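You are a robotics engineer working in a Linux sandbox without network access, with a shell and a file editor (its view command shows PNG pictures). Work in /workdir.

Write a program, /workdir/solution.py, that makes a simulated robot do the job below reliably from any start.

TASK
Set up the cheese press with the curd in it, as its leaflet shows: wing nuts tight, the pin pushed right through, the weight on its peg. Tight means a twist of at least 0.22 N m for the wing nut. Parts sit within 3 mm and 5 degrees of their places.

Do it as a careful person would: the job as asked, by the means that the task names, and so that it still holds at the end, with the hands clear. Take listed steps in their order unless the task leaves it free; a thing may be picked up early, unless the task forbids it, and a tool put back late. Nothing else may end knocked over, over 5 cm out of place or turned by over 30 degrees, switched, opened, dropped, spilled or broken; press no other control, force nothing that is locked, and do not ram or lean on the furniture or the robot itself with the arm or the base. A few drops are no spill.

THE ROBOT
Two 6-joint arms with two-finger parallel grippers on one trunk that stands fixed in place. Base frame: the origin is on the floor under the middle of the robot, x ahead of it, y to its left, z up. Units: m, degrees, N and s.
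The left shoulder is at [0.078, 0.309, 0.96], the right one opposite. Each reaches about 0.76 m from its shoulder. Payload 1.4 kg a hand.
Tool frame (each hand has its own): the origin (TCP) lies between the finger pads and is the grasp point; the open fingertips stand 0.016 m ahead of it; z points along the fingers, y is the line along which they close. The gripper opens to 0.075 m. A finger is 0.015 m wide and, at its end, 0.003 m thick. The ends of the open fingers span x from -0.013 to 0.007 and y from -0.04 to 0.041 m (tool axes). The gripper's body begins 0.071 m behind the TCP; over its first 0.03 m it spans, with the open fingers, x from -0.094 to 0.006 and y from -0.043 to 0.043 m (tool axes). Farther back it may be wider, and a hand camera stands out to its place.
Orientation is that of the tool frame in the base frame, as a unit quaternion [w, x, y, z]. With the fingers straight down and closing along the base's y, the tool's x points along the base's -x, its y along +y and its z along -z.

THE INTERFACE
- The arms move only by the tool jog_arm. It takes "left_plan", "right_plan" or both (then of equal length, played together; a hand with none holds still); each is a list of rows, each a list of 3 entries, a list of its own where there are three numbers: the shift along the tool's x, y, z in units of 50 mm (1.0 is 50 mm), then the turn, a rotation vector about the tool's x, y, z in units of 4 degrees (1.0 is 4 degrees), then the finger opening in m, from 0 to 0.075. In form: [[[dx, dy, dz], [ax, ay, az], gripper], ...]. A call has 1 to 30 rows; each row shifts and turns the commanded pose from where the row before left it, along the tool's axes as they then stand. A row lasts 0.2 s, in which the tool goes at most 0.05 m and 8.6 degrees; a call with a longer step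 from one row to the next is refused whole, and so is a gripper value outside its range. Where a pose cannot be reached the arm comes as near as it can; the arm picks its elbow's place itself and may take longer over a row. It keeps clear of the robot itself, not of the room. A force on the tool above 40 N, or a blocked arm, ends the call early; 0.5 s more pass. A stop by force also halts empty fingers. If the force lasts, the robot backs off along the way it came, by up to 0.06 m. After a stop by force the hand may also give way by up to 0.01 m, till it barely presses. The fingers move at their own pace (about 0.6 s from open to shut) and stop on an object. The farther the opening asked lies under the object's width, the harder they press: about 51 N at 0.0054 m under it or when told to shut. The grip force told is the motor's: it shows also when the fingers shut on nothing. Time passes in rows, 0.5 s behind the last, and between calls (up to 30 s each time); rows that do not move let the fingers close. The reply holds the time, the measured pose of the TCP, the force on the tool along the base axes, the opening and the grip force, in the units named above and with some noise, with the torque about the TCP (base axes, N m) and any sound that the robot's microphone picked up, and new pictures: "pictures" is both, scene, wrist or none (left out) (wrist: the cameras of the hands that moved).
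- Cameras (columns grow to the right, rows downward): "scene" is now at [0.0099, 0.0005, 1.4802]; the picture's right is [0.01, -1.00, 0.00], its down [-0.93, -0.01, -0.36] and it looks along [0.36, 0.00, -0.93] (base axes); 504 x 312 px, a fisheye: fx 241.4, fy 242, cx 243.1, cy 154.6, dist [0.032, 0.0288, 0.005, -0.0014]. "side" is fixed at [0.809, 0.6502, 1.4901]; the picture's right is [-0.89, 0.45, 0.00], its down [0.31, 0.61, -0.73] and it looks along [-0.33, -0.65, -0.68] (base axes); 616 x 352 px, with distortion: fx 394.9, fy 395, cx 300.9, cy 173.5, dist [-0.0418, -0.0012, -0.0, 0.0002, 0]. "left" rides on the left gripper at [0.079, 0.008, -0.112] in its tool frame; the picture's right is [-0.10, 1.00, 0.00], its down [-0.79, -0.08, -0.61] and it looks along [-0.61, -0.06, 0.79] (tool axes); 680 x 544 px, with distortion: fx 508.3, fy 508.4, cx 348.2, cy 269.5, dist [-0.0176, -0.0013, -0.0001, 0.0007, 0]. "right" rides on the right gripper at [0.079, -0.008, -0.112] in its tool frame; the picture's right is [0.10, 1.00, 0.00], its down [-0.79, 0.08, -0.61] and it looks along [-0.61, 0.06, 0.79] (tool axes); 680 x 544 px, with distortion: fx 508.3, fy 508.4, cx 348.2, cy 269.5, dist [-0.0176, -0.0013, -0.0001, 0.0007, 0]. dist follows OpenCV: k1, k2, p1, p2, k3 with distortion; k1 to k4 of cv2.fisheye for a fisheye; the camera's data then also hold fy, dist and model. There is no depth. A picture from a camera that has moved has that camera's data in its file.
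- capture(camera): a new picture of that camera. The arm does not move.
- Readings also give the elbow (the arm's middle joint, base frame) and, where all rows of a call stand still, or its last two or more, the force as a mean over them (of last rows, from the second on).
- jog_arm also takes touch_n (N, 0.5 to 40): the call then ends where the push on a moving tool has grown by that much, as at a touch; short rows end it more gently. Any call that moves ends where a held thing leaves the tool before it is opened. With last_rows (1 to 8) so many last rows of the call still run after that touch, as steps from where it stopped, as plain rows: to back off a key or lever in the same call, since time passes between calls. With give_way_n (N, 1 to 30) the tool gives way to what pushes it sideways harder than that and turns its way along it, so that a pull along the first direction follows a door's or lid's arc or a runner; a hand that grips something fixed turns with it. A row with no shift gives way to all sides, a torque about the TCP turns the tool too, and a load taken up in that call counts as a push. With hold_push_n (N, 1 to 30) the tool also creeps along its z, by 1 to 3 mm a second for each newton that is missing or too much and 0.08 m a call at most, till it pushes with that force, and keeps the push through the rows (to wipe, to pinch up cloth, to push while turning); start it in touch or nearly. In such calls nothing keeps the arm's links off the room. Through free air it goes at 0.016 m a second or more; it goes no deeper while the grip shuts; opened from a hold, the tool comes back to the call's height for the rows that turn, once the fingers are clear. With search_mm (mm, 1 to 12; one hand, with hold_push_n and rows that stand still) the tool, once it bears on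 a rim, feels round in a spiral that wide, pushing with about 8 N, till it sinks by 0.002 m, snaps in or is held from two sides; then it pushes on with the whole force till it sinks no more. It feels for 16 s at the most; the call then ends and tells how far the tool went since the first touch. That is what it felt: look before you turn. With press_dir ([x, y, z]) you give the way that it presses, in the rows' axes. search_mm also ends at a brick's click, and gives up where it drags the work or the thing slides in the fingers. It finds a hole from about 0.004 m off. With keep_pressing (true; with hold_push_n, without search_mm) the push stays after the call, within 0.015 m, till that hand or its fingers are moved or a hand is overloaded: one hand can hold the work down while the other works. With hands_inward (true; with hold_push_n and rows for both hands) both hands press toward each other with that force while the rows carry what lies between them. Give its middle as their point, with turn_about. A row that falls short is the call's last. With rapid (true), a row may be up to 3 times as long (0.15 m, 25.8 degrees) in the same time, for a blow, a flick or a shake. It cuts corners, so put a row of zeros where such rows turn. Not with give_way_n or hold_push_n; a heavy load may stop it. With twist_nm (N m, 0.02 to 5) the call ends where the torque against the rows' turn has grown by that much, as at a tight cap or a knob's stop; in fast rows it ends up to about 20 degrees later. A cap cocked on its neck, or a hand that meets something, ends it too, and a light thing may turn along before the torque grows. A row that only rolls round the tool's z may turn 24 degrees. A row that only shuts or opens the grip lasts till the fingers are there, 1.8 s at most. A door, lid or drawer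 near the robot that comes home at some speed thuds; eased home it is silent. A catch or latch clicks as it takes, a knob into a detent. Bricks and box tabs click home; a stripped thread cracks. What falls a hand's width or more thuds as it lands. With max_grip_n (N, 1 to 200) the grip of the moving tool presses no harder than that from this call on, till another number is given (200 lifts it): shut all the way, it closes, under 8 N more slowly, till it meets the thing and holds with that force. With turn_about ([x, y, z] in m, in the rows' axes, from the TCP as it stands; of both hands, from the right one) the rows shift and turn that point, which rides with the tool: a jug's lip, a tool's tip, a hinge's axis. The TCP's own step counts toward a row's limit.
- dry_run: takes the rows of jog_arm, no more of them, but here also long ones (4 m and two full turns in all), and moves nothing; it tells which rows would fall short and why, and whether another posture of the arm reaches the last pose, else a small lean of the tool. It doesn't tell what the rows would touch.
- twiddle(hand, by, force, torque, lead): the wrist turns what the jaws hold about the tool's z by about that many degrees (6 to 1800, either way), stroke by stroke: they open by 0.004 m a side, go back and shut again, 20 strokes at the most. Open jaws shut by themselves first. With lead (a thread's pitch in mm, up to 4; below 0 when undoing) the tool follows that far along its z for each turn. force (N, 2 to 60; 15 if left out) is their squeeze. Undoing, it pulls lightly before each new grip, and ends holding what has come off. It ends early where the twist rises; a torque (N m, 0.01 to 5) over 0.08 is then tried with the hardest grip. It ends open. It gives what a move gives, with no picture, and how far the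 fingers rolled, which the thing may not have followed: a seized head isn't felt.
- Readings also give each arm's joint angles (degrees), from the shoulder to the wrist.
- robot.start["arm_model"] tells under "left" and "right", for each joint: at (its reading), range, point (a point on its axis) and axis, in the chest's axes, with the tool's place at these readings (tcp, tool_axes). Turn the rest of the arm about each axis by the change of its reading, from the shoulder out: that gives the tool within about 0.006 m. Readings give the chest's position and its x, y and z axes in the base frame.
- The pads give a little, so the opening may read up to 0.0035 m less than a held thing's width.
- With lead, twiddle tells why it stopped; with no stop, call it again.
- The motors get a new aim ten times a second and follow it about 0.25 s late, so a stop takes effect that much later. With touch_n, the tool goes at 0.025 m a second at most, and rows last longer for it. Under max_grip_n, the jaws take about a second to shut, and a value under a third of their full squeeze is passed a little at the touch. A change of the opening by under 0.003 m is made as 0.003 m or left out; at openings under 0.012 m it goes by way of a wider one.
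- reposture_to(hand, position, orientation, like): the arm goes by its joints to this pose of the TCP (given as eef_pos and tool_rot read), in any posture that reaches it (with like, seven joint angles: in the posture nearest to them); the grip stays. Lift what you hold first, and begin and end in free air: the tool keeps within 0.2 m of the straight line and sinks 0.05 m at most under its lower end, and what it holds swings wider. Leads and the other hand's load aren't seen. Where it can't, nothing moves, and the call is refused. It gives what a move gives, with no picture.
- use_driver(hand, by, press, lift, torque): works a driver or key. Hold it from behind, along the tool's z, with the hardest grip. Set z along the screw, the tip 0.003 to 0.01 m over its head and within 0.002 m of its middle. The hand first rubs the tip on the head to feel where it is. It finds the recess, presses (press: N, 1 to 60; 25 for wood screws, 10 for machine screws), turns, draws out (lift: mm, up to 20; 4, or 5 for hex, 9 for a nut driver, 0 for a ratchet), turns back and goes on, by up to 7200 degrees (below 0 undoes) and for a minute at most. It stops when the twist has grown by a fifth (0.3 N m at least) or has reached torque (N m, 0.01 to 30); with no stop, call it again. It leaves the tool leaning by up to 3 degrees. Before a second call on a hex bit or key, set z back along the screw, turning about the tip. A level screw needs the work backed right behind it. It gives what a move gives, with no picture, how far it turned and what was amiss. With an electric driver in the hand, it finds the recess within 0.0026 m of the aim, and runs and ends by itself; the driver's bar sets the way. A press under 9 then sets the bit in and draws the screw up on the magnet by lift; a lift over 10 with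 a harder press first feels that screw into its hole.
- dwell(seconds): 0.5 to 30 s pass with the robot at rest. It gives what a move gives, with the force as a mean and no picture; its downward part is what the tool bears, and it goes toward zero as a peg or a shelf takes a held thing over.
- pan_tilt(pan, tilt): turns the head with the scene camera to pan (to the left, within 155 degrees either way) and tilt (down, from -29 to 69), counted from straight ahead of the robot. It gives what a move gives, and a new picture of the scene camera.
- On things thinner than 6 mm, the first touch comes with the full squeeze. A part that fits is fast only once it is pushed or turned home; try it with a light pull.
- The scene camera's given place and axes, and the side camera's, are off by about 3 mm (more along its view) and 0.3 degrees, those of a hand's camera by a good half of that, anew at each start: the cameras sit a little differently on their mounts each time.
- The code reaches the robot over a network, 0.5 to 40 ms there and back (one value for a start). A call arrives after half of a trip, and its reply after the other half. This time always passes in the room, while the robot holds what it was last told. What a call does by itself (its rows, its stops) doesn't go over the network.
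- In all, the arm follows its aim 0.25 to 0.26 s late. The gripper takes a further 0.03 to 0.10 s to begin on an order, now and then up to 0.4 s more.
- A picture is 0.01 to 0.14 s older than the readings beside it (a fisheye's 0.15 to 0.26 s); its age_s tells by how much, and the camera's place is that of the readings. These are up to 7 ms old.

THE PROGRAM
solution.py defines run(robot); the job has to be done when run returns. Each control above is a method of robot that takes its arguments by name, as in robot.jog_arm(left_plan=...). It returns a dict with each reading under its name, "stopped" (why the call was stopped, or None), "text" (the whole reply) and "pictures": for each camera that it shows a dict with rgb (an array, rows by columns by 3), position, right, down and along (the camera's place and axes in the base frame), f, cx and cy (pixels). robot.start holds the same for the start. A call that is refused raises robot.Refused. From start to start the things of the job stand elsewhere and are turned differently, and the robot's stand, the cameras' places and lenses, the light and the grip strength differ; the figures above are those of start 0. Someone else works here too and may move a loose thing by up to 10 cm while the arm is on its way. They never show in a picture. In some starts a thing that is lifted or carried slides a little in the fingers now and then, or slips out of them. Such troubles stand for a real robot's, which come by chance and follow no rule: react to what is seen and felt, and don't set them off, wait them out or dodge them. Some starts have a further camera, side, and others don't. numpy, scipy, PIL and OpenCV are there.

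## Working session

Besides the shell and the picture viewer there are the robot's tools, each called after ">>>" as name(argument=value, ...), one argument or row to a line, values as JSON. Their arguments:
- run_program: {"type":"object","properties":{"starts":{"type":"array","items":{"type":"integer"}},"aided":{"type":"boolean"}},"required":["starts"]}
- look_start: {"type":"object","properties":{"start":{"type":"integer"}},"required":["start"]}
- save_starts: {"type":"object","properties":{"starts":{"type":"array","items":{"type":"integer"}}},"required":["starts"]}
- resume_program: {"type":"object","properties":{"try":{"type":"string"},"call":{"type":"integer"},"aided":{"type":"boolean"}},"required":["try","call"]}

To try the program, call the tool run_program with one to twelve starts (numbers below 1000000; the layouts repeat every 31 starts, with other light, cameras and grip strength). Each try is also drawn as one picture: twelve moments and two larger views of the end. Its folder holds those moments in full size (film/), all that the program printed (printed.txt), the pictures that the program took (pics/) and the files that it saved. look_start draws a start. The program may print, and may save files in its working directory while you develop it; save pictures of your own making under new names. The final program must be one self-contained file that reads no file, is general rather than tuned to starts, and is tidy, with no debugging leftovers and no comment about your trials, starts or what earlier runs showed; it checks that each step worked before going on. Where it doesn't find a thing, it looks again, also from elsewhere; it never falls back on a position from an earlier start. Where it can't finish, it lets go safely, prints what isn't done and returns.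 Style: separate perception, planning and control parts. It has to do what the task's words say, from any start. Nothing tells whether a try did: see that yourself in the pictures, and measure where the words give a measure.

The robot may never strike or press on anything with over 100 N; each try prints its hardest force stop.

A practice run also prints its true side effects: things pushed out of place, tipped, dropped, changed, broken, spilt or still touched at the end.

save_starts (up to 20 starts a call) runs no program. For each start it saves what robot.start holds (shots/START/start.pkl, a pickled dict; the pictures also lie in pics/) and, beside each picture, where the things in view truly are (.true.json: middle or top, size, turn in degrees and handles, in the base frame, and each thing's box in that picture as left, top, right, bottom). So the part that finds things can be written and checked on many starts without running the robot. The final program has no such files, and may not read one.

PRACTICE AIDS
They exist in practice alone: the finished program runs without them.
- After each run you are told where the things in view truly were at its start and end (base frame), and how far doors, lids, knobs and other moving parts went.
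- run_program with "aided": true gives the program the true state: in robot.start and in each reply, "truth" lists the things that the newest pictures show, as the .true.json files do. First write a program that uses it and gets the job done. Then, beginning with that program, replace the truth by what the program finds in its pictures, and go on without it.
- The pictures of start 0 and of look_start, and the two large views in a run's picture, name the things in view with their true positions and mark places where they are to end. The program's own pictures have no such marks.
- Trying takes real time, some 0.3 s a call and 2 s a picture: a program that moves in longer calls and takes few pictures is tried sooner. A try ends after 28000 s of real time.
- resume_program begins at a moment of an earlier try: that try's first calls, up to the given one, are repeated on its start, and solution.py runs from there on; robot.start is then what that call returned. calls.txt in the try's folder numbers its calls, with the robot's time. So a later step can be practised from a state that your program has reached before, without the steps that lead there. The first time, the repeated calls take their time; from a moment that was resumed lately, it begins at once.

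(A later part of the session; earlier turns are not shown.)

```bash
cd /workdir && export OMP_NUM_THREADS=1 OPENBLAS_NUM_THREADS=1 && sed -i "s/robot.width = take.pinch.width - 0.001;/robot.width = take.pinch.width - (0.0035 if t.kind == 'pin' else 0.001);/" dev/dry.py; for s in 162 158; do (SHOW='!!,plan,grip,END,pin' timeout 100 python dev/dry.py $(ls /workdir/runs/073_start$s/ck_*14lever.pkl) > tmp/d$s.txt 2>&1 &) ; done; sleep 1; while pgrep -f dev/dry.py >/dev/null; do sleep 1; done; cut -c1-150 tmp/d162.txt | head -30; cut -c1-150 tmp/d158.txt | tail -12
```

```text
inspect pin True at [ 384.2 -370.8  758.1] yaw 77.7 tilt 90.0
plan pin right pinch 2 cost 8.2 tilt 23
  grip right gap 15.1 force 0.0
level left pinch 10 cost 3.1 with gap 3.1
  grip left gap 7.0 force 0.1
confirm pin True fit 1.00 local [-35.  -27.6  50.4]
confirm pin True fit 1.00 local [-35.  -39.5  50.4]
discover pin True views 2 fit 1.00 tint 1.00 local [-35.  -39.5  50.4]
  grip right gap 12.5 force 0.0
confirm pin True fit 1.00 local [-35.  -27.5  50.4]
discover pin True views 2 fit 1.00 tint 1.00 local [-35.  -27.5  50.4]
confirm pin True fit 1.00 local [-35.  -15.5  50.4]
discover pin True views 2 fit 1.00 tint 1.00 local [-35.  -15.5  50.4]
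plan weight right pinch 0 cost 1.7 tilt 38
  grip right gap 43.0 force 0.0
  grip right gap 43.0 force 0.0
END 17 of 17 mishaps 0
--- 162: t 3007 cpu 8 done 13
confirm pin True fit 1.00 local [-35.  -39.5  50.4]
discover pin True views 2 fit 1.00 tint 1.00 local [-35.  -39.5  50.4]
  grip right gap 12.5 force 0.2
confirm pin True fit 1.00 local [-35.  -27.5  50.4]
discover pin True views 2 fit 1.00 tint 1.00 local [-35.  -27.5  50.4]
confirm pin True fit 1.00 local [-35.  -15.5  50.4]
discover pin True views 2 fit 1.00 tint 1.00 local [-35.  -15.5  50.4]
plan weight right pinch 0 cost 7.5 tilt 53
  grip right gap 43.0 force 0.2
  grip left gap 43.0 force 0.0
END 17 of 17 mishaps 5
--- 158: t 3544 cpu 9 done 13
```

>>> run_program(
  starts=[214,191,195,197,198,199],
)

```text
start 214: the program ran to its end; ended at 2553 s after 1339 calls; force stops 0; side effects: none; picture: runs/075_start214/film.png
truly, at the start (base frame, m): cheese press base middle [0.529, -0.019, 0.817], turned 150.0 degrees; whey dish middle [0.617, 0.46, 0.758], turned 126.0 degrees; cheese mould middle [0.642, 0.213, 0.776], turned -57.0 degrees; cheese curd middle [0.372, 0.384, 0.77], turned 123.0 degrees; round follower middle [0.437, 0.255, 0.763], turned 89.0 degrees; press pillar middle [0.557, 0.289, 0.796], turned -84.0 degrees; press pillar middle [0.495, 0.473, 0.786], turned -152.0 degrees; press bridge middle [0.564, -0.292, 0.78], turned -108.0 degrees; press plunger middle [0.361, 0.281, 0.779], turned 89.0 degrees; press lever middle [0.692, -0.302, 0.747], turned 89.0 degrees; pivot pin middle [0.373, -0.273, 0.758], turned 150.0 degrees; iron weight middle [0.388, -0.357, 0.764], turned -15.0 degrees; wing nut middle [0.433, -0.216, 0.759], turned 179.0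 degrees; wing nut middle [0.46, -0.316, 0.759], turned -88.0 degrees; curd board middle [0.491, 0.327, 0.753], turned -90.0 degrees; lever board middle [0.505, -0.332, 0.745], turned -88.0 degrees
truly, at the end (base frame, m): cheese press base middle [0.395, -0.014, 0.817], turned 109.0 degrees; whey dish middle [0.406, -0.046, 0.777], turned 79.0 degrees; cheese mould middle [0.405, -0.046, 0.798], turned -83.0 degrees; cheese curd middle [0.404, -0.046, 0.795], turned 41.0 degrees; round follower middle [0.406, -0.048, 0.828], turned -148.0 degrees; press pillar middle [0.435, -0.131, 0.814], turned -115.0 degrees; press pillar middle [0.378, 0.036, 0.814], turned 152.0 degrees; press bridge middle [0.407, -0.048, 0.89], turned 109.0 degrees; press plunger middle [0.407, -0.048, 0.87], turned 65.0 degrees; press lever middle [0.384, 0.016, 0.915], turned 109.0 degrees; pivot pin middle [0.424, -0.079, 0.91], turned 109.0 degrees; iron weight middle [0.352, 0.108, 0.929], turned 50.0 degrees; wing nut middle [0.435, -0.13, 0.885], turned -90.0 degrees; wing nut middle [0.378, 0.036, 0.885], turned 125.0 degrees; curd board middle [0.491, 0.327, 0.753], turned -90.0 degrees; lever board middle [0.503, -0.336, 0.745], turned -87.0 degrees
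END 17 of 17 mishaps 0

start 191: the program ran to its end; ended at 2736 s after 1370 calls; force stops 0; side effects: none; picture: runs/075_start191/film.png
truly, at the start (base frame, m): cheese press base middle [0.505, -0.026, 0.817], turned -123.0 degrees; whey dish middle [0.668, 0.343, 0.759], turned -70.0 degrees; cheese mould middle [0.578, 0.194, 0.776], turned 78.0 degrees; cheese curd middle [0.491, 0.39, 0.77], turned -85.0 degrees; round follower middle [0.458, 0.283, 0.763], turned 81.0 degrees; press pillar middle [0.421, 0.356, 0.796], turned -148.0 degrees; press pillar middle [0.332, 0.361, 0.786], turned -129.0 degrees; press bridge middle [0.536, -0.379, 0.78], turned -92.0 degrees; press plunger middle [0.35, 0.263, 0.779], turned -159.0 degrees; press lever middle [0.601, -0.406, 0.769], turned 90.0 degrees; pivot pin middle [0.394, -0.317, 0.758], turned 124.0 degrees; iron weight middle [0.343, -0.43, 0.764], turned 99.0 degrees; wing nut middle [0.46, -0.287, 0.759], turned -92.0 degrees; wing nut middle [0.462, -0.42, 0.759], turned -89.0 degrees; lever board middle [0.501, -0.378, 0.745], turned -92.0 degrees; curd board middle [0.501, 0.305, 0.753], turned -95.0 degrees
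truly, at the end (base frame, m): cheese press base middle [0.415, -0.025, 0.817], turned -93.0 degrees; whey dish middle [0.416, 0.009, 0.777], turned 127.0 degrees; cheese mould middle [0.415, 0.01, 0.798], turned 44.0 degrees; cheese curd middle [0.415, 0.01, 0.795], turned -170.0 degrees; round follower middle [0.415, 0.009, 0.828], turned 19.0 degrees; press pillar middle [0.423, 0.098, 0.814], turned 154.0 degrees; press pillar middle [0.412, -0.078, 0.814], turned 142.0 degrees; press bridge middle [0.417, 0.009, 0.89], turned -94.0 degrees; press plunger middle [0.417, 0.009, 0.87], turned 169.0 degrees; press lever middle [0.412, -0.06, 0.915], turned -94.0 degrees; pivot pin middle [0.413, 0.044, 0.91], turned -94.0 degrees; iron weight middle [0.406, -0.157, 0.928], turned 154.0 degrees; wing nut middle [0.422, 0.098, 0.885], turned 143.0 degrees; wing nut middle [0.412, -0.078, 0.885], turned -17.0 degrees; lever board middle [0.501, -0.378, 0.745], turned -92.0 degrees; curd board middle [0.501, 0.305, 0.753], turned -95.0 degrees
END 17 of 17 mishaps 1

start 195: the program ran to its end; ended at 3031 s after 1542 calls; force stops 0; side effects: none; picture: runs/075_start195/film.png
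truly, at the start (base frame, m): cheese press base middle [0.582, -0.101, 0.817], turned 6.0 degrees; whey dish middle [0.692, 0.351, 0.759], turned -62.0 degrees; cheese mould middle [0.621, 0.19, 0.776], turned -91.0 degrees; cheese curd middle [0.519, 0.21, 0.77], turned 16.0 degrees; round follower middle [0.403, 0.251, 0.763], turned -143.0 degrees; press pillar middle [0.51, 0.103, 0.796], turned -88.0 degrees; press pillar middle [0.414, 0.423, 0.753], turned 180.0 degrees; press bridge middle [0.557, -0.524, 0.78], turned -114.0 degrees; press plunger middle [0.404, 0.09, 0.769], turned 93.0 degrees; press lever middle [0.687, -0.352, 0.769], turned -107.0 degrees; pivot pin middle [0.365, -0.374, 0.748], turned -177.0 degrees; iron weight middle [0.436, -0.505, 0.761], turned -9.0 degrees; wing nut middle [0.533, -0.258, 0.759], turned 169.0 degrees; wing nut middle [0.537, -0.386, 0.759], turned 84.0 degrees; lever board middle [0.554, -0.393, 0.745], turned -107.0 degrees; curd board middle [0.545, 0.23, 0.753], turned -90.0 degrees
truly, at the end (base frame, m): cheese press base middle [0.473, -0.103, 0.817], turned -29.0 degrees; whey dish middle [0.443, -0.087, 0.777], turned -71.0 degrees; cheese mould middle [0.443, -0.086, 0.798], turned -136.0 degrees; cheese curd middle [0.442, -0.088, 0.795], turned 16.0 degrees; round follower middle [0.443, -0.085, 0.828], turned -7.0 degrees; press pillar middle [0.366, -0.044, 0.814], turned -90.0 degrees; press pillar middle [0.519, -0.128, 0.814], turned -99.0 degrees; press bridge middle [0.443, -0.086, 0.89], turned -29.0 degrees; press plunger middle [0.443, -0.086, 0.87], turned 139.0 degrees; press lever middle [0.504, -0.118, 0.915], turned -28.0 degrees; pivot pin middle [0.409, -0.075, 0.91], turned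 151.0 degrees; iron weight middle [0.589, -0.164, 0.929], turned 84.0 degrees; wing nut middle [0.365, -0.044, 0.885], turned 178.0 degrees; wing nut middle [0.52, -0.129, 0.885], turned 114.0 degrees; lever board middle [0.554, -0.393, 0.745], turned -107.0 degrees; curd board middle [0.545, 0.23, 0.753], turned -90.0 degrees
END 17 of 17 mishaps 0

start 197: the program ran to its end; ended at 3067 s after 1460 calls; force stops 0; side effects: none; picture: runs/075_start197/film.png
truly, at the start (base frame, m): cheese press base middle [0.414, 0.061, 0.817], turned -98.0 degrees; whey dish middle [0.647, 0.412, 0.758], turned -4.0 degrees; cheese mould middle [0.654, 0.247, 0.773], turned 136.0 degrees; cheese curd middle [0.465, 0.465, 0.77], turned 40.0 degrees; round follower middle [0.457, 0.307, 0.763], turned -138.0 degrees; press pillar middle [0.351, 0.418, 0.796], turned 2.0 degrees; press pillar middle [0.344, 0.509, 0.796], turned -143.0 degrees; press bridge middle [0.584, -0.367, 0.78], turned 1.0 degrees; press plunger middle [0.389, 0.545, 0.749], turned 174.0 degrees; press lever middle [0.633, -0.136, 0.769], turned -103.0 degrees; pivot pin middle [0.44, -0.204, 0.758], turned 177.0 degrees; iron weight middle [0.358, -0.316, 0.76], turned -41.0 degrees; wing nut middle [0.481, -0.153, 0.759], turned 73.0 degrees; wing nut middle [0.511, -0.206, 0.759], turned 72.0 degrees; curd board middle [0.481, 0.38, 0.753], turned -92.0 degrees; lever board middle [0.53, -0.259, 0.745], turned -89.0 degrees
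truly, at the end (base frame, m): cheese press base middle [0.395, 0.073, 0.817], turned -104.0 degrees; whey dish middle [0.402, 0.108, 0.777], turned -15.0 degrees; cheese mould middle [0.402, 0.108, 0.798], turned 107.0 degrees; cheese curd middle [0.402, 0.108, 0.795], turned 23.0 degrees; round follower middle [0.402, 0.109, 0.828], turned -169.0 degrees; press pillar middle [0.425, 0.193, 0.814], turned -39.0 degrees; press pillar middle [0.382, 0.022, 0.814], turned 147.0 degrees; press bridge middle [0.403, 0.107, 0.89], turned -104.0 degrees; press plunger middle [0.404, 0.108, 0.87], turned 76.0 degrees; press lever middle [0.386, 0.041, 0.915], turned -105.0 degrees; pivot pin middle [0.406, 0.143, 0.91], turned -104.0 degrees; iron weight middle [0.361, -0.053, 0.928], turned -115.0 degrees; wing nut middle [0.425, 0.192, 0.885], turned -173.0 degrees; wing nut middle [0.381, 0.022, 0.885], turned -124.0 degrees; curd board middle [0.481, 0.38, 0.753], turned -92.0 degrees; lever board middle [0.53, -0.259, 0.745], turned -89.0 degrees
END 17 of 17 mishaps 3

start 198: the program ran to its end; ended at 3159 s after 1667 calls; force stops 0; side effects: none; picture: runs/075_start198/film.png
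truly, at the start (base frame, m): cheese press base middle [0.555, -0.014, 0.817], turned -13.0 degrees; whey dish middle [0.581, 0.413, 0.759], turned -17.0 degrees; cheese mould middle [0.657, 0.149, 0.773], turned 30.0 degrees; cheese curd middle [0.447, 0.239, 0.77], turned 150.0 degrees; round follower middle [0.343, 0.29, 0.763], turned -122.0 degrees; press pillar middle [0.468, 0.462, 0.753], turned 10.0 degrees; press pillar middle [0.482, 0.137, 0.796], turned -157.0 degrees; press bridge middle [0.589, -0.411, 0.78], turned -173.0 degrees; press plunger middle [0.44, 0.335, 0.779], turned -6.0 degrees; press lever middle [0.602, -0.251, 0.769], turned 81.0 degrees; pivot pin middle [0.321, -0.407, 0.748], turned 154.0 degrees; iron weight middle [0.386, -0.431, 0.764], turned 6.0 degrees; wing nut middle [0.444, -0.267, 0.759], turned -84.0 degrees; wing nut middle [0.444, -0.362, 0.759], turned 105.0 degrees; lever board middle [0.499, -0.351, 0.745], turned -84.0 degrees; curd board middle [0.491, 0.268, 0.753], turned -81.0 degrees
truly, at the end (base frame, m): cheese press base middle [0.439, -0.107, 0.817], turned -4.0 degrees; whey dish middle [0.404, -0.105, 0.777], turned -65.0 degrees; cheese mould middle [0.405, -0.105, 0.798], turned -6.0 degrees; cheese curd middle [0.404, -0.106, 0.795], turned 98.0 degrees; round follower middle [0.405, -0.105, 0.828], turned 23.0 degrees; press pillar middle [0.492, -0.112, 0.814], turned -124.0 degrees; press pillar middle [0.316, -0.098, 0.814], turned 175.0 degrees; press bridge middle [0.404, -0.104, 0.89], turned -4.0 degrees; press plunger middle [0.404, -0.104, 0.87], turned -138.0 degrees; press lever middle [0.472, -0.109, 0.915], turned -4.0 degrees; pivot pin middle [0.369, -0.109, 0.91], turned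 -4.0 degrees; iron weight middle [0.569, -0.116, 0.928], turned 79.0 degrees; wing nut middle [0.316, -0.098, 0.885], turned 70.0 degrees; wing nut middle [0.491, -0.111, 0.885], turned 87.0 degrees; lever board middle [0.499, -0.351, 0.745], turned -84.0 degrees; curd board middle [0.491, 0.268, 0.753], turned -81.0 degrees
END 17 of 17 mishaps 4

start 199: the program ran to its end; ended at 3027 s after 1557 calls; force stops 0; side effects: none; picture: runs/075_start199/film.png
truly, at the start (base frame, m): cheese press base middle [0.53, -0.017, 0.817], turned 5.0 degrees; whey dish middle [0.496, 0.405, 0.759], turned -64.0 degrees; cheese mould middle [0.6, 0.295, 0.776], turned 81.0 degrees; cheese curd middle [0.413, 0.357, 0.77], turned -67.0 degrees; round follower middle [0.482, 0.244, 0.763], turned -26.0 degrees; press pillar middle [0.396, 0.41, 0.796], turned -2.0 degrees; press pillar middle [0.326, 0.25, 0.796], turned -133.0 degrees; press bridge middle [0.493, -0.312, 0.78], turned -107.0 degrees; press plunger middle [0.295, 0.344, 0.779], turned -114.0 degrees; press lever middle [0.553, -0.407, 0.769], turned -129.0 degrees; pivot pin middle [0.358, -0.233, 0.758], turned -62.0 degrees; iron weight middle [0.328, -0.302, 0.764], turned 125.0 degrees; wing nut middle [0.444, -0.168, 0.759], turned 158.0 degrees; wing nut middle [0.443, -0.296, 0.759], turned -142.0 degrees; lever board middle [0.46, -0.302, 0.745], turned -107.0 degrees; curd board middle [0.464, 0.302, 0.753], turned -67.0 degrees
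truly, at the end (base frame, m): cheese press base middle [0.403, 0.025, 0.817], turned 30.0 degrees; whey dish middle [0.373, 0.008, 0.777], turned -129.0 degrees; cheese mould middle [0.373, 0.008, 0.798], turned 35.0 degrees; cheese curd middle [0.373, 0.006, 0.795], turned 159.0 degrees; round follower middle [0.372, 0.008, 0.828], turned -26.0 degrees; press pillar middle [0.45, 0.051, 0.814], turned -48.0 degrees; press pillar middle [0.296, -0.037, 0.814], turned -166.0 degrees; press bridge middle [0.373, 0.007, 0.89], turned 30.0 degrees; press plunger middle [0.372, 0.007, 0.869], turned -69.0 degrees; press lever middle [0.432, 0.041, 0.915], turned 30.0 degrees; pivot pin middle [0.345, -0.016, 0.91], turned 30.0 degrees; iron weight middle [0.516, 0.089, 0.929], turned -129.0 degrees; wing nut middle [0.297, -0.037, 0.885], turned 135.0 degrees; wing nut middle [0.449, 0.051, 0.885], turned 91.0 degrees; lever board middle [0.46, -0.302, 0.745], turned -107.0 degrees; curd board middle [0.464, 0.302, 0.753], turned -67.0 degrees
END 17 of 17 mishaps 1
```

```bash
cd /workdir; cp -r src tmp/src_075; for s in 214 191 195 197 198 199; do echo "== $s"; grep '!!\|rake ' runs/075_start$s/log.txt | cut -c1-220; sed -n '/CK 14lever/,/CK 15/p' runs/075_start$s/log.txt | grep "plan pin\|grip\|discover pin" | cut -c1-120 | head -8; done; ls dev tmp | head -80
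```

```text
== 214
2170 plan pin right pinch 2 cost 7.7 tilt 15
2183   grip right gap 17.2 force 15.7
2252   grip left gap 6.6 force 38.9
2395 discover pin True views 2 fit 0.62 tint 0.03 local [-34.8 -25.9  49.9]
2445 discover pin True views 2 fit 0.65 tint 0.17 local [-34.8 -16.1  50.3]
== 191
5 !! While finding the parts: the boards are not to be seen <learn_table>.
2218 plan pin right pinch 5 cost 21.0 tilt 0 -> stage
2257   grip right gap 4.9 force 19.8
2288 plan pin left pinch 2 cost 15.5 tilt 38
2333   grip left gap 17.4 force 16.9
2405   grip right gap 6.7 force 36.5
2503 discover pin True views 2 fit 0.56 tint -0.02 local [-34.9 -25.1  49.6]
2563 discover pin True views 2 fit 0.57 tint -0.11 local [-34.6 -15.6  50.3]
== 195
2471 plan pin right pinch 6 cost 15.0 tilt 8 -> stage
2512   grip right gap 4.8 force 19.0
2543 plan pin left pinch 1 cost 6.4 tilt 0
2562   grip left gap 17.6 force 16.2
2655   grip right gap 6.6 force 42.0
2812 discover pin True views 2 fit 0.57 tint 0.01 local [-34.7 -27.1  49.8]
2880 discover pin True views 2 fit 0.61 tint 0.08 local [-35.3 -15.5  50.1]
== 197
919 !! While tightening the nut: the nut is not in the hand as it should be <install>fetch>pick>.
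2244 !! While fitting the plunger: the base is not where it should be <insert>sink>measure>.
2803 !! While pushing through the pin: the pin does not sit well <checks>install>leave>.
2475 plan pin right pinch 3 cost 17.6 tilt 1 -> stage
2513   grip right gap 54.4 force 16.2
2536 plan pin left pinch 2 cost 9.6 tilt 30
2575   grip left gap 17.3 force 16.6
2680   grip right gap 6.7 force 39.9
2850 discover pin True views 2 fit 0.71 tint 0.20 local [-34.5 -32.3  47.4]
2907 discover pin True views 2 fit 0.63 tint 0.38 local [-34.7 -15.8  50.3]
== 198
2157 !! While fitting the plunger: a move was stopped: stopped in row 5 (left hand): the held thing left the tool; the commanded pose is now the measured one <fetch>pick>advance>send>.
2326 !! While fitting the lever: the fingers do not get round the lever <fetch>pick>reach_for>.
2384 !! While fitting the lever: the fingers do not get round the lever <fetch>pick>reach_for>.
2913 !! While hanging the weight: a move was stopped: stopped in row 6 (right hand): the held thing left the tool; the commanded pose is now the measured one <checks>install>fetch>pick>advance>send>.
2500 plan pin right pinch 5 cost 17.2 tilt 1 -> stage
2550   grip right gap 4.9 force 18.1
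2573 plan pin right pinch 2 cost 9.2 tilt 23
2586   grip right gap 17.4 force 15.9
2675   grip left gap 7.3 force 8.3
2834 discover pin True views 2 fit 0.67 tint -0.04 local [-34.9 -29.8  48.3]
2884 discover pin True views 2 fit 0.69 tint 0.05 local [-35.  -15.5  50.3]
== 199
1303 !! While tightening the nut: a move was stopped: stopped in row 7 (right hand): the held thing left the tool; the commanded pose is now the measured one <install>fetch>pick>advance>send>.
2521 plan pin right pinch 2 cost 8.1 tilt 15
2538   grip right gap 17.2 force 15.6
2637   grip left gap 7.6 force 8.5
2828 discover pin False views 2 fit 0.16 tint -0.16 local [-35.  -15.5  50.4]
2836 discover pin True views 3 fit 0.67 tint 0.03 local [-34.9 -28.7  48.6]
2887 discover pin True views 2 fit 0.63 tint -0.07 local [-35.4 -15.8  50.4]
dev:
cks.py
dry.py
ds.py
ed.py
fake.py
harness.py
hlib.py
hv.py
lib.py
plot.py
viz.py
x_cache.py
x_ctl.py
x_ctl2.py
x_ctl3.py
x_ctl4.py
x_ctl5.py
x_guard.py
x_lever.py
x_nut.py
x_nut2.py
x_pin.py
x_pin2.py
x_run.py
x_survey.py
x_t.py
xlib.py

tmp:
a.png
all.sh
b.png
ba.py
c.png
c2.py
cal0.pkl
cal1.pkl
cal11.pkl
cal16.pkl
cal19.pkl
cal2.pkl
cal21.pkl
cal27.pkl
cal3.pkl
cal30.pkl
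cal5.pkl
cal7.pkl
cd.py
col.pkl
crop.py
ctl.pkl
ctl1.py
ctl2.py
ctl3.py
ctl4.py
d1.txt
d158.txt
d162.txt
d2.py
dimb.py
dims.py
dims0.py
dq.py
dry.txt
dry_all.txt
e.py
e1.py
e2.py
e3.py
e4.py
e5.py
e6.py
e7.py
e8.py
e9.py
f
fit.py
fnd0.pkl
fnd1.pkl
```

```bash
cd /workdir && ./build.sh && python -c "import ast;ast.parse(open('solution.py').read())" && wc -l solution.py && grep -n "pickle\|open(\|harness\|truth\|say(\|import " solution.py; awk 'length>120' solution.py | wc -l; python tmp/unused.py | tail -5; tail -12 solution.py; cp solution.py tmp/solution_final.py; find runs/073* runs/074* runs/075* -name 'v[0-9]*.pkl' -delete
```

```text
3493 solution.py
7:import contextlib
8:import functools
9:import itertools
11:import cv2
12:import numpy as np
13:from scipy.sparse.csgraph import dijkstra
14:from scipy.spatial import ConvexHull
15:from scipy.spatial.distance import cdist
16:from scipy.spatial.transform import Rotation
0
local stations 143 {'step'}
local edges 230 {'step'}
local stations 233 {'step'}
local skin 236 {'step'}
local pose 650 {'postures'}
            self.hands.swing_lever(weight, self.take_round(weight, PINCHES["weight"]), -aside * base[:3, 1])


def run(robot):
    job = Job(robot)
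    steps = job.steps()
    while job.done < len(steps) and job.attempt(*steps[job.done]):
        job.done += 1
    if job.done < len(steps):
        print("Not done: " + ", ".join(name for name, _ in steps[job.done:]) + ".")
    else:
        print("The press is set up.")
```

>>> run_program(
  starts=[200,201,202,203],
)

```text
start 200: the program ran to its end; ended at 3150 s after 1525 calls; force stops 0; side effects: none; picture: runs/076_start200/film.png
truly, at the start (base frame, m): cheese press base middle [0.474, 0.053, 0.817], turned -6.0 degrees; whey dish middle [0.664, 0.383, 0.759], turned 93.0 degrees; cheese mould middle [0.599, 0.25, 0.776], turned -138.0 degrees; cheese curd middle [0.527, 0.378, 0.77], turned 106.0 degrees; round follower middle [0.383, 0.268, 0.763], turned 18.0 degrees; press pillar middle [0.404, 0.427, 0.796], turned 30.0 degrees; press pillar middle [0.476, 0.501, 0.753], turned 7.0 degrees; press bridge middle [0.567, -0.283, 0.78], turned 109.0 degrees; press plunger middle [0.417, 0.371, 0.779], turned 131.0 degrees; press lever middle [0.667, -0.276, 0.769], turned -69.0 degrees; pivot pin middle [0.373, -0.303, 0.758], turned 61.0 degrees; iron weight middle [0.444, -0.312, 0.764], turned -78.0 degrees; wing nut middle [0.461, -0.176, 0.759], turned -153.0 degrees; wing nut middle [0.484, -0.249, 0.759], turned -68.0 degrees; curd board middle [0.521, 0.324, 0.753], turned -78.0 degrees; lever board middle [0.517, -0.225, 0.745], turned -78.0 degrees
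truly, at the end (base frame, m): cheese press base middle [0.444, 0.085, 0.817], turned -2.0 degrees; whey dish middle [0.409, 0.086, 0.777], turned 36.0 degrees; cheese mould middle [0.41, 0.085, 0.798], turned -170.0 degrees; cheese curd middle [0.411, 0.088, 0.795], turned 23.0 degrees; round follower middle [0.41, 0.085, 0.828], turned -14.0 degrees; press pillar middle [0.321, 0.088, 0.814], turned -32.0 degrees; press pillar middle [0.497, 0.083, 0.814], turned 118.0 degrees; press bridge middle [0.41, 0.086, 0.89], turned -2.0 degrees; press plunger middle [0.41, 0.086, 0.87], turned 115.0 degrees; press lever middle [0.479, 0.083, 0.915], turned -3.0 degrees; pivot pin middle [0.375, 0.081, 0.91], turned -2.0 degrees; iron weight middle [0.576, 0.078, 0.928], turned -20.0 degrees; wing nut middle [0.321, 0.089, 0.885], turned -156.0 degrees; wing nut middle [0.497, 0.083, 0.885], turned 69.0 degrees; curd board middle [0.521, 0.324, 0.753], turned -78.0 degrees; lever board middle [0.517, -0.225, 0.745], turned -78.0 degrees
The press is set up.

start 201: the program ran to its end; ended at 3257 s after 1600 calls; force stops 0; side effects: none; picture: runs/076_start201/film.png
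truly, at the start (base frame, m): cheese press base middle [0.453, 0.054, 0.817], turned -156.0 degrees; whey dish middle [0.554, 0.466, 0.759], turned -49.0 degrees; cheese mould middle [0.535, 0.323, 0.776], turned -66.0 degrees; cheese curd middle [0.413, 0.38, 0.77], turned 171.0 degrees; round follower middle [0.301, 0.351, 0.763], turned -34.0 degrees; press pillar middle [0.407, 0.273, 0.796], turned 155.0 degrees; press pillar middle [0.599, 0.353, 0.796], turned 92.0 degrees; press bridge middle [0.517, -0.332, 0.78], turned -103.0 degrees; press plunger middle [0.348, 0.293, 0.779], turned 97.0 degrees; press lever middle [0.573, -0.433, 0.769], turned 86.0 degrees; pivot pin middle [0.36, -0.304, 0.758], turned -131.0 degrees; iron weight middle [0.336, -0.431, 0.762], turned 139.0 degrees; wing nut middle [0.46, -0.173, 0.752], turned -125.0 degrees; wing nut middle [0.414, -0.229, 0.759], turned 65.0 degrees; curd board middle [0.438, 0.357, 0.753], turned -82.0 degrees; lever board middle [0.482, -0.324, 0.745], turned -103.0 degrees
truly, at the end (base frame, m): cheese press base middle [0.375, 0.039, 0.817], turned -128.0 degrees; whey dish middle [0.395, 0.067, 0.777], turned 172.0 degrees; cheese mould middle [0.394, 0.068, 0.798], turned -92.0 degrees; cheese curd middle [0.394, 0.066, 0.795], turned -175.0 degrees; round follower middle [0.394, 0.068, 0.828], turned -117.0 degrees; press pillar middle [0.451, 0.137, 0.814], turned 135.0 degrees; press pillar middle [0.343, -0.003, 0.814], turned 50.0 degrees; press bridge middle [0.397, 0.067, 0.89], turned -128.0 degrees; press plunger middle [0.397, 0.067, 0.87], turned -65.0 degrees; press lever middle [0.355, 0.013, 0.915], turned -128.0 degrees; pivot pin middle [0.413, 0.099, 0.91], turned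 -128.0 degrees; iron weight middle [0.295, -0.065, 0.928], turned -111.0 degrees; wing nut middle [0.45, 0.137, 0.885], turned 88.0 degrees; wing nut middle [0.343, -0.003, 0.885], turned 110.0 degrees; curd board middle [0.438, 0.357, 0.753], turned -82.0 degrees; lever board middle [0.482, -0.324, 0.745], turned -103.0 degrees
While fitting the plunger: a move was stopped: stopped in row 10 (left hand): the held thing left the tool; the commanded pose is now the measured one.
The press is set up.

start 202: the program ran to its end; ended at 2381 s after 1243 calls; force stops 0; side effects: none; picture: runs/076_start202/film.png
truly, at the start (base frame, m): cheese press base middle [0.448, -0.04, 0.817], turned 109.0 degrees; whey dish middle [0.651, 0.394, 0.759], turned 111.0 degrees; cheese mould middle [0.64, 0.165, 0.776], turned 127.0 degrees; cheese curd middle [0.411, 0.346, 0.77], turned 75.0 degrees; round follower middle [0.464, 0.208, 0.763], turned -67.0 degrees; press pillar middle [0.566, 0.293, 0.796], turned 35.0 degrees; press pillar middle [0.37, 0.24, 0.796], turned -118.0 degrees; press bridge middle [0.538, -0.5, 0.776], turned 2.0 degrees; press plunger middle [0.332, 0.389, 0.769], turned -139.0 degrees; press lever middle [0.655, -0.216, 0.769], turned -127.0 degrees; pivot pin middle [0.341, -0.383, 0.758], turned 104.0 degrees; iron weight middle [0.377, -0.477, 0.764], turned 71.0 degrees; wing nut middle [0.469, -0.256, 0.759], turned 95.0 degrees; wing nut middle [0.455, -0.387, 0.759], turned 98.0 degrees; lever board middle [0.495, -0.35, 0.745], turned -90.0 degrees; curd board middle [0.506, 0.276, 0.753], turned -87.0 degrees
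truly, at the end (base frame, m): cheese press base middle [0.366, -0.034, 0.817], turned 82.0 degrees; whey dish middle [0.36, -0.069, 0.777], turned 147.0 degrees; cheese mould middle [0.36, -0.069, 0.798], turned 89.0 degrees; cheese curd middle [0.361, -0.069, 0.795], turned 82.0 degrees; round follower middle [0.36, -0.069, 0.828], turned -146.0 degrees; press pillar middle [0.374, 0.018, 0.814], turned 7.0 degrees; press pillar middle [0.349, -0.156, 0.814], turned -158.0 degrees; press bridge middle [0.362, -0.068, 0.89], turned 82.0 degrees; press plunger middle [0.362, -0.068, 0.87], turned 81.0 degrees; press lever middle [0.371, 0.0, 0.915], turned 82.0 degrees; pivot pin middle [0.363, -0.104, 0.91], turned 82.0 degrees; iron weight middle [0.384, 0.096, 0.928], turned 155.0 degrees; wing nut middle [0.349, -0.155, 0.885], turned -45.0 degrees; wing nut middle [0.374, 0.019, 0.885], turned 94.0 degrees; lever board middle [0.495, -0.35, 0.745], turned -90.0 degrees; curd board middle [0.506, 0.276, 0.753], turned -87.0 degrees
While laying in the curd: the curd does not sit well.
While fitting the lever: the lever is not in the hand as it should be.
The press is set up.

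start 203: the program ran to its end; ended at 2855 s after 1517 calls; force stops 0; side effects: none; picture: runs/076_start203/film.png
truly, at the start (base frame, m): cheese press base middle [0.457, 0.008, 0.817], turned -9.0 degrees; whey dish middle [0.596, 0.38, 0.759], turned -73.0 degrees; cheese mould middle [0.557, 0.19, 0.776], turned 9.0 degrees; cheese curd middle [0.457, 0.35, 0.77], turned 59.0 degrees; round follower middle [0.309, 0.428, 0.76], turned 4.0 degrees; press pillar middle [0.433, 0.199, 0.796], turned 9.0 degrees; press pillar middle [0.54, 0.259, 0.796], turned 10.0 degrees; press bridge middle [0.486, -0.334, 0.78], turned -85.0 degrees; press plunger middle [0.441, 0.149, 0.769], turned 70.0 degrees; press lever middle [0.586, -0.386, 0.769], turned 67.0 degrees; pivot pin middle [0.292, -0.318, 0.758], turned 2.0 degrees; iron weight middle [0.336, -0.495, 0.76], turned 143.0 degrees; wing nut middle [0.381, -0.22, 0.759], turned 85.0 degrees; wing nut middle [0.393, -0.344, 0.759], turned 163.0 degrees; lever board middle [0.452, -0.337, 0.745], turned -85.0 degrees; curd board middle [0.455, 0.292, 0.753], turned -87.0 degrees
truly, at the end (base frame, m): cheese press base middle [0.405, -0.088, 0.817], turned -11.0 degrees; whey dish middle [0.368, -0.08, 0.777], turned -129.0 degrees; cheese mould middle [0.368, -0.08, 0.798], turned -32.0 degrees; cheese curd middle [0.368, -0.08, 0.795], turned -21.0 degrees; round follower middle [0.367, -0.08, 0.828], turned 67.0 degrees; press pillar middle [0.284, -0.063, 0.814], turned -50.0 degrees; press pillar middle [0.457, -0.098, 0.814], turned -28.0 degrees; press bridge middle [0.371, -0.081, 0.89], turned -11.0 degrees; press plunger middle [0.371, -0.081, 0.87], turned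 70.0 degrees; press lever middle [0.437, -0.095, 0.915], turned -11.0 degrees; pivot pin middle [0.335, -0.081, 0.91], turned -12.0 degrees; iron weight middle [0.532, -0.114, 0.928], turned -128.0 degrees; wing nut middle [0.284, -0.064, 0.885], turned -136.0 degrees; wing nut middle [0.457, -0.098, 0.885], turned -57.0 degrees; lever board middle [0.452, -0.337, 0.745], turned -85.0 degrees; curd board middle [0.455, 0.292, 0.753], turned -87.0 degrees
The press is set up.
```

```bash
cd /workdir; cmp solution.py tmp/solution_final.py && cmp solution.py runs/076_start200/solution.py && echo "solution.py is the file that ran"; diff <(sed '/dev harness/,$d' runs/075_start214/solution.py) solution.py; python - <<'E'
import numpy as np
# base x y yaw | dish mould curd follower pillar pillar bridge plunger lever pin weight nut nut (mm)
R={214:[(395,-14,109),(406,-46),(405,-46),(404,-46),(406,-48),(435,-131),(378,36),(407,-48),(407,-48),(384,16),(424,-79),(352,108),(435,-130),(378,36)],
191:[(415,-25,-93),(416,9),(415,10),(415,10),(415,9),(423,98),(412,-78),(417,9),(417,9),(412,-60),(413,44),(406,-157),(422,98),(412,-78)],
195:[(473,-103,-29),(443,-87),(443,-86),(442,-88),(443,-85),(366,-44),(519,-128),(443,-86),(443,-86),(504,-118),(409,-75),(589,-164),(365,-44),(520,-129)],
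197:[(395,73,-104),(402,108),(402,108),(402,108),(402,109),(425,193),(382,22),(403,107),(404,108),(386,41),(406,143),(361,-53),(425,192),(381,22)],
198:[(439,-107,-4),(404,-105),(405,-105),(404,-106),(405,-105),(492,-112),(316,-98),(404,-104),(404,-104),(472,-109),(369,-109),(569,-116),(316,-98),(491,-111)],
199:[(403,25,30),(373,8),(373,8),(373,6),(372,8),(450,51),(296,-37),(373,7),(372,7),(432,41),(345,-16),(516,89),(297,-37),(449,51)],
200:[(444,85,-2),(409,86),(410,85),(411,88),(410,85),(321,88),(497,83),(410,86),(410,86),(479,83),(375,81),(576,78),(321,89),(497,83)],
201:[(375,39,-128),(395,67),(394,68),(394,66),(394,68),(451,137),(343,-3),(397,67),(397,67),(355,13),(413,99),(295,-65),(450,137),(343,-3)],
202:[(366,-34,82),(360,-69),(360,-69),(361,-69),(360,-69),(374,18),(349,-156),(362,-68),(362,-68),(371,0),(363,-104),(384,96),(349,-155),(374,19)],
203:[(405,-88,-11),(368,-80),(368,-80),(368,-80),(367,-80),(284,-63),(457,-98),(371,-81),(371,-81),(437,-95),(335,-81),(532,-114),(284,-64),(457,-98)]}
N='dish mould curd foll pil pil bridge plung lever pin weight nut nut'.split()
print('from the base frame:',N,'| on host: mould/dish curd/mould foll/mould')
for s,r in R.items():
    b=np.array(r[0][:2],float); P=np.array(r[1:],float); d=P[11]-P[12]; d/=np.linalg.norm(d)
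    d*=np.sign(d@[np.cos(np.radians(r[0][2])),np.sin(np.radians(r[0][2]))]); M=np.array([d,[-d[1],d[0]]])
    o=(b+2*((P[11]+P[12])/2+35*d))/3; L=(P-o)@M.T
    want=np.array([(-35,0)]*4+[(0,0)]*2+[(-35,0)]*2+[(33.5,0),(-70,-6.5),(130.5,0)]+[(0,0)]*2,float)
    for i in (4,5,11,12): want[i,0]=-35+88*np.sign(L[i,0]+35)
    n=np.linalg.norm
    print(s,n(L-want,axis=1).round(1),'|',np.round([n(P[1]-P[0]),n(P[2]-P[1]),n(P[3]-P[1])],1))
E
ls runs/076_start203 runs/076_start203/film; grep -n "PRESS_AXIS =\|PRESS_AXIS,.*=\|ROD_SPAN" src/10* | head -3
```

```text
solution.py is the file that ran
3494,3495d3493
< 
< 
from the base frame: ['dish', 'mould', 'curd', 'foll', 'pil', 'pil', 'bridge', 'plung', 'lever', 'pin', 'weight', 'nut', 'nut'] | on host: mould/dish curd/mould foll/mould
214 [1.1 1.8 2.7 1.1 0.7 0.2 1.1 1.1 1.8 1.  1.7 0.3 0.2] | [1.  1.  2.2]
191 [1.4 2.  2.  2.2 1.  0.1 1.  1.  1.9 1.4 2.4 0.2 0.1] | [1.4 0.  1. ]
195 [0.8 0.7 1.7 1.5 0.7 0.9 0.7 0.7 2.  0.5 2.4 0.3 0.5] | [1.  2.2 1. ]
197 [1.6 1.6 1.6 2.4 0.9 0.8 0.3 1.3 0.4 0.6 0.8 0.3 0.3] | [0. 0. 1.]
198 [0.6 1.4 1.6 1.4 1.1 0.1 0.6 0.6 0.5 0.9 0.8 0.1 0.5] | [1.  1.4 0. ]
199 [0.9 0.9 1.2 1.2 1.  0.7 0.2 0.9 0.5 0.9 1.1 0.3 0.3] | [0. 2. 1.]
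200 [0.1 1.5 2.8 1.5 1.1 0.1 1.  1.  1.7 1.2 2.9 0.1 0.1] | [1.4 3.2 0. ]
201 [1.4 2.6 2.6 2.6 1.2 0.  0.6 0.6 0.5 0.6 1.  0.2 0. ] | [1.4 2.  0. ]
202 [1.6 1.6 0.9 1.6 0.9 0.7 0.7 0.7 0.4 0.3 1.  0.4 0.2] | [0. 1. 0.]
203 [2.8 2.8 2.8 3.7 1.1 0.1 0.5 0.5 1.  0.3 1.4 0.2 0.1] | [0. 0. 1.]
runs/076_start203:
calls.txt
film
film.png
pics
printed.txt
solution.py

runs/076_start203/film:
00_0s.png
01_49s.png
02_136s.png
03_276s.png
04_433s.png
05_673s.png
06_927s.png
07_1153s.png
08_1422s.png
09_1947s.png
10_2400s.png
11_2855s.png
6:PRESS_AXIS = -36
7:ROD_SPAN = 88
8:RODS = (PRESS_AXIS - ROD_SPAN, PRESS_AXIS + ROD_SPAN)
```

View /workdir/runs/076_start203/film.png

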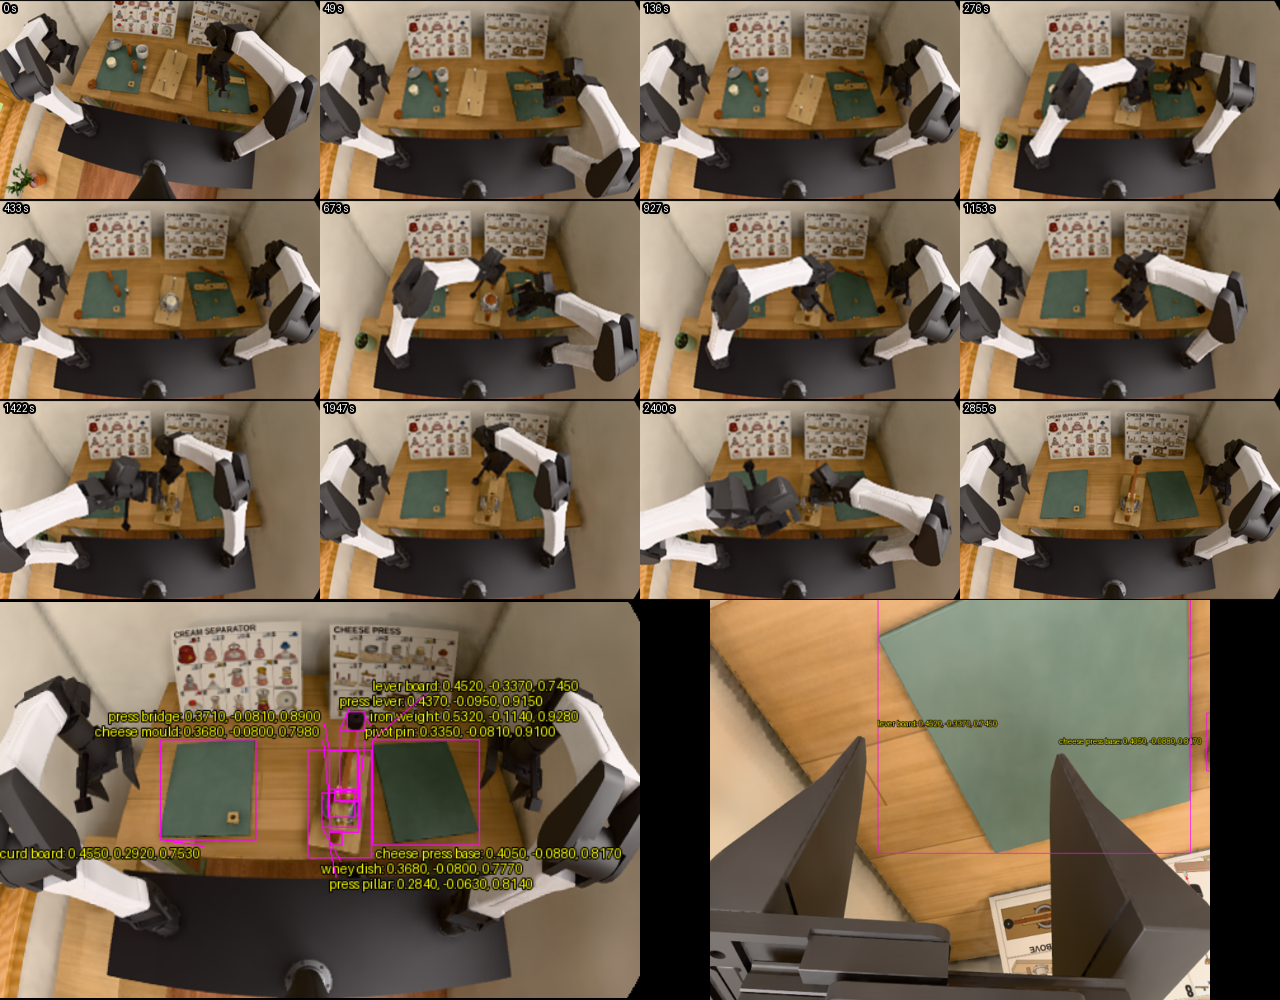

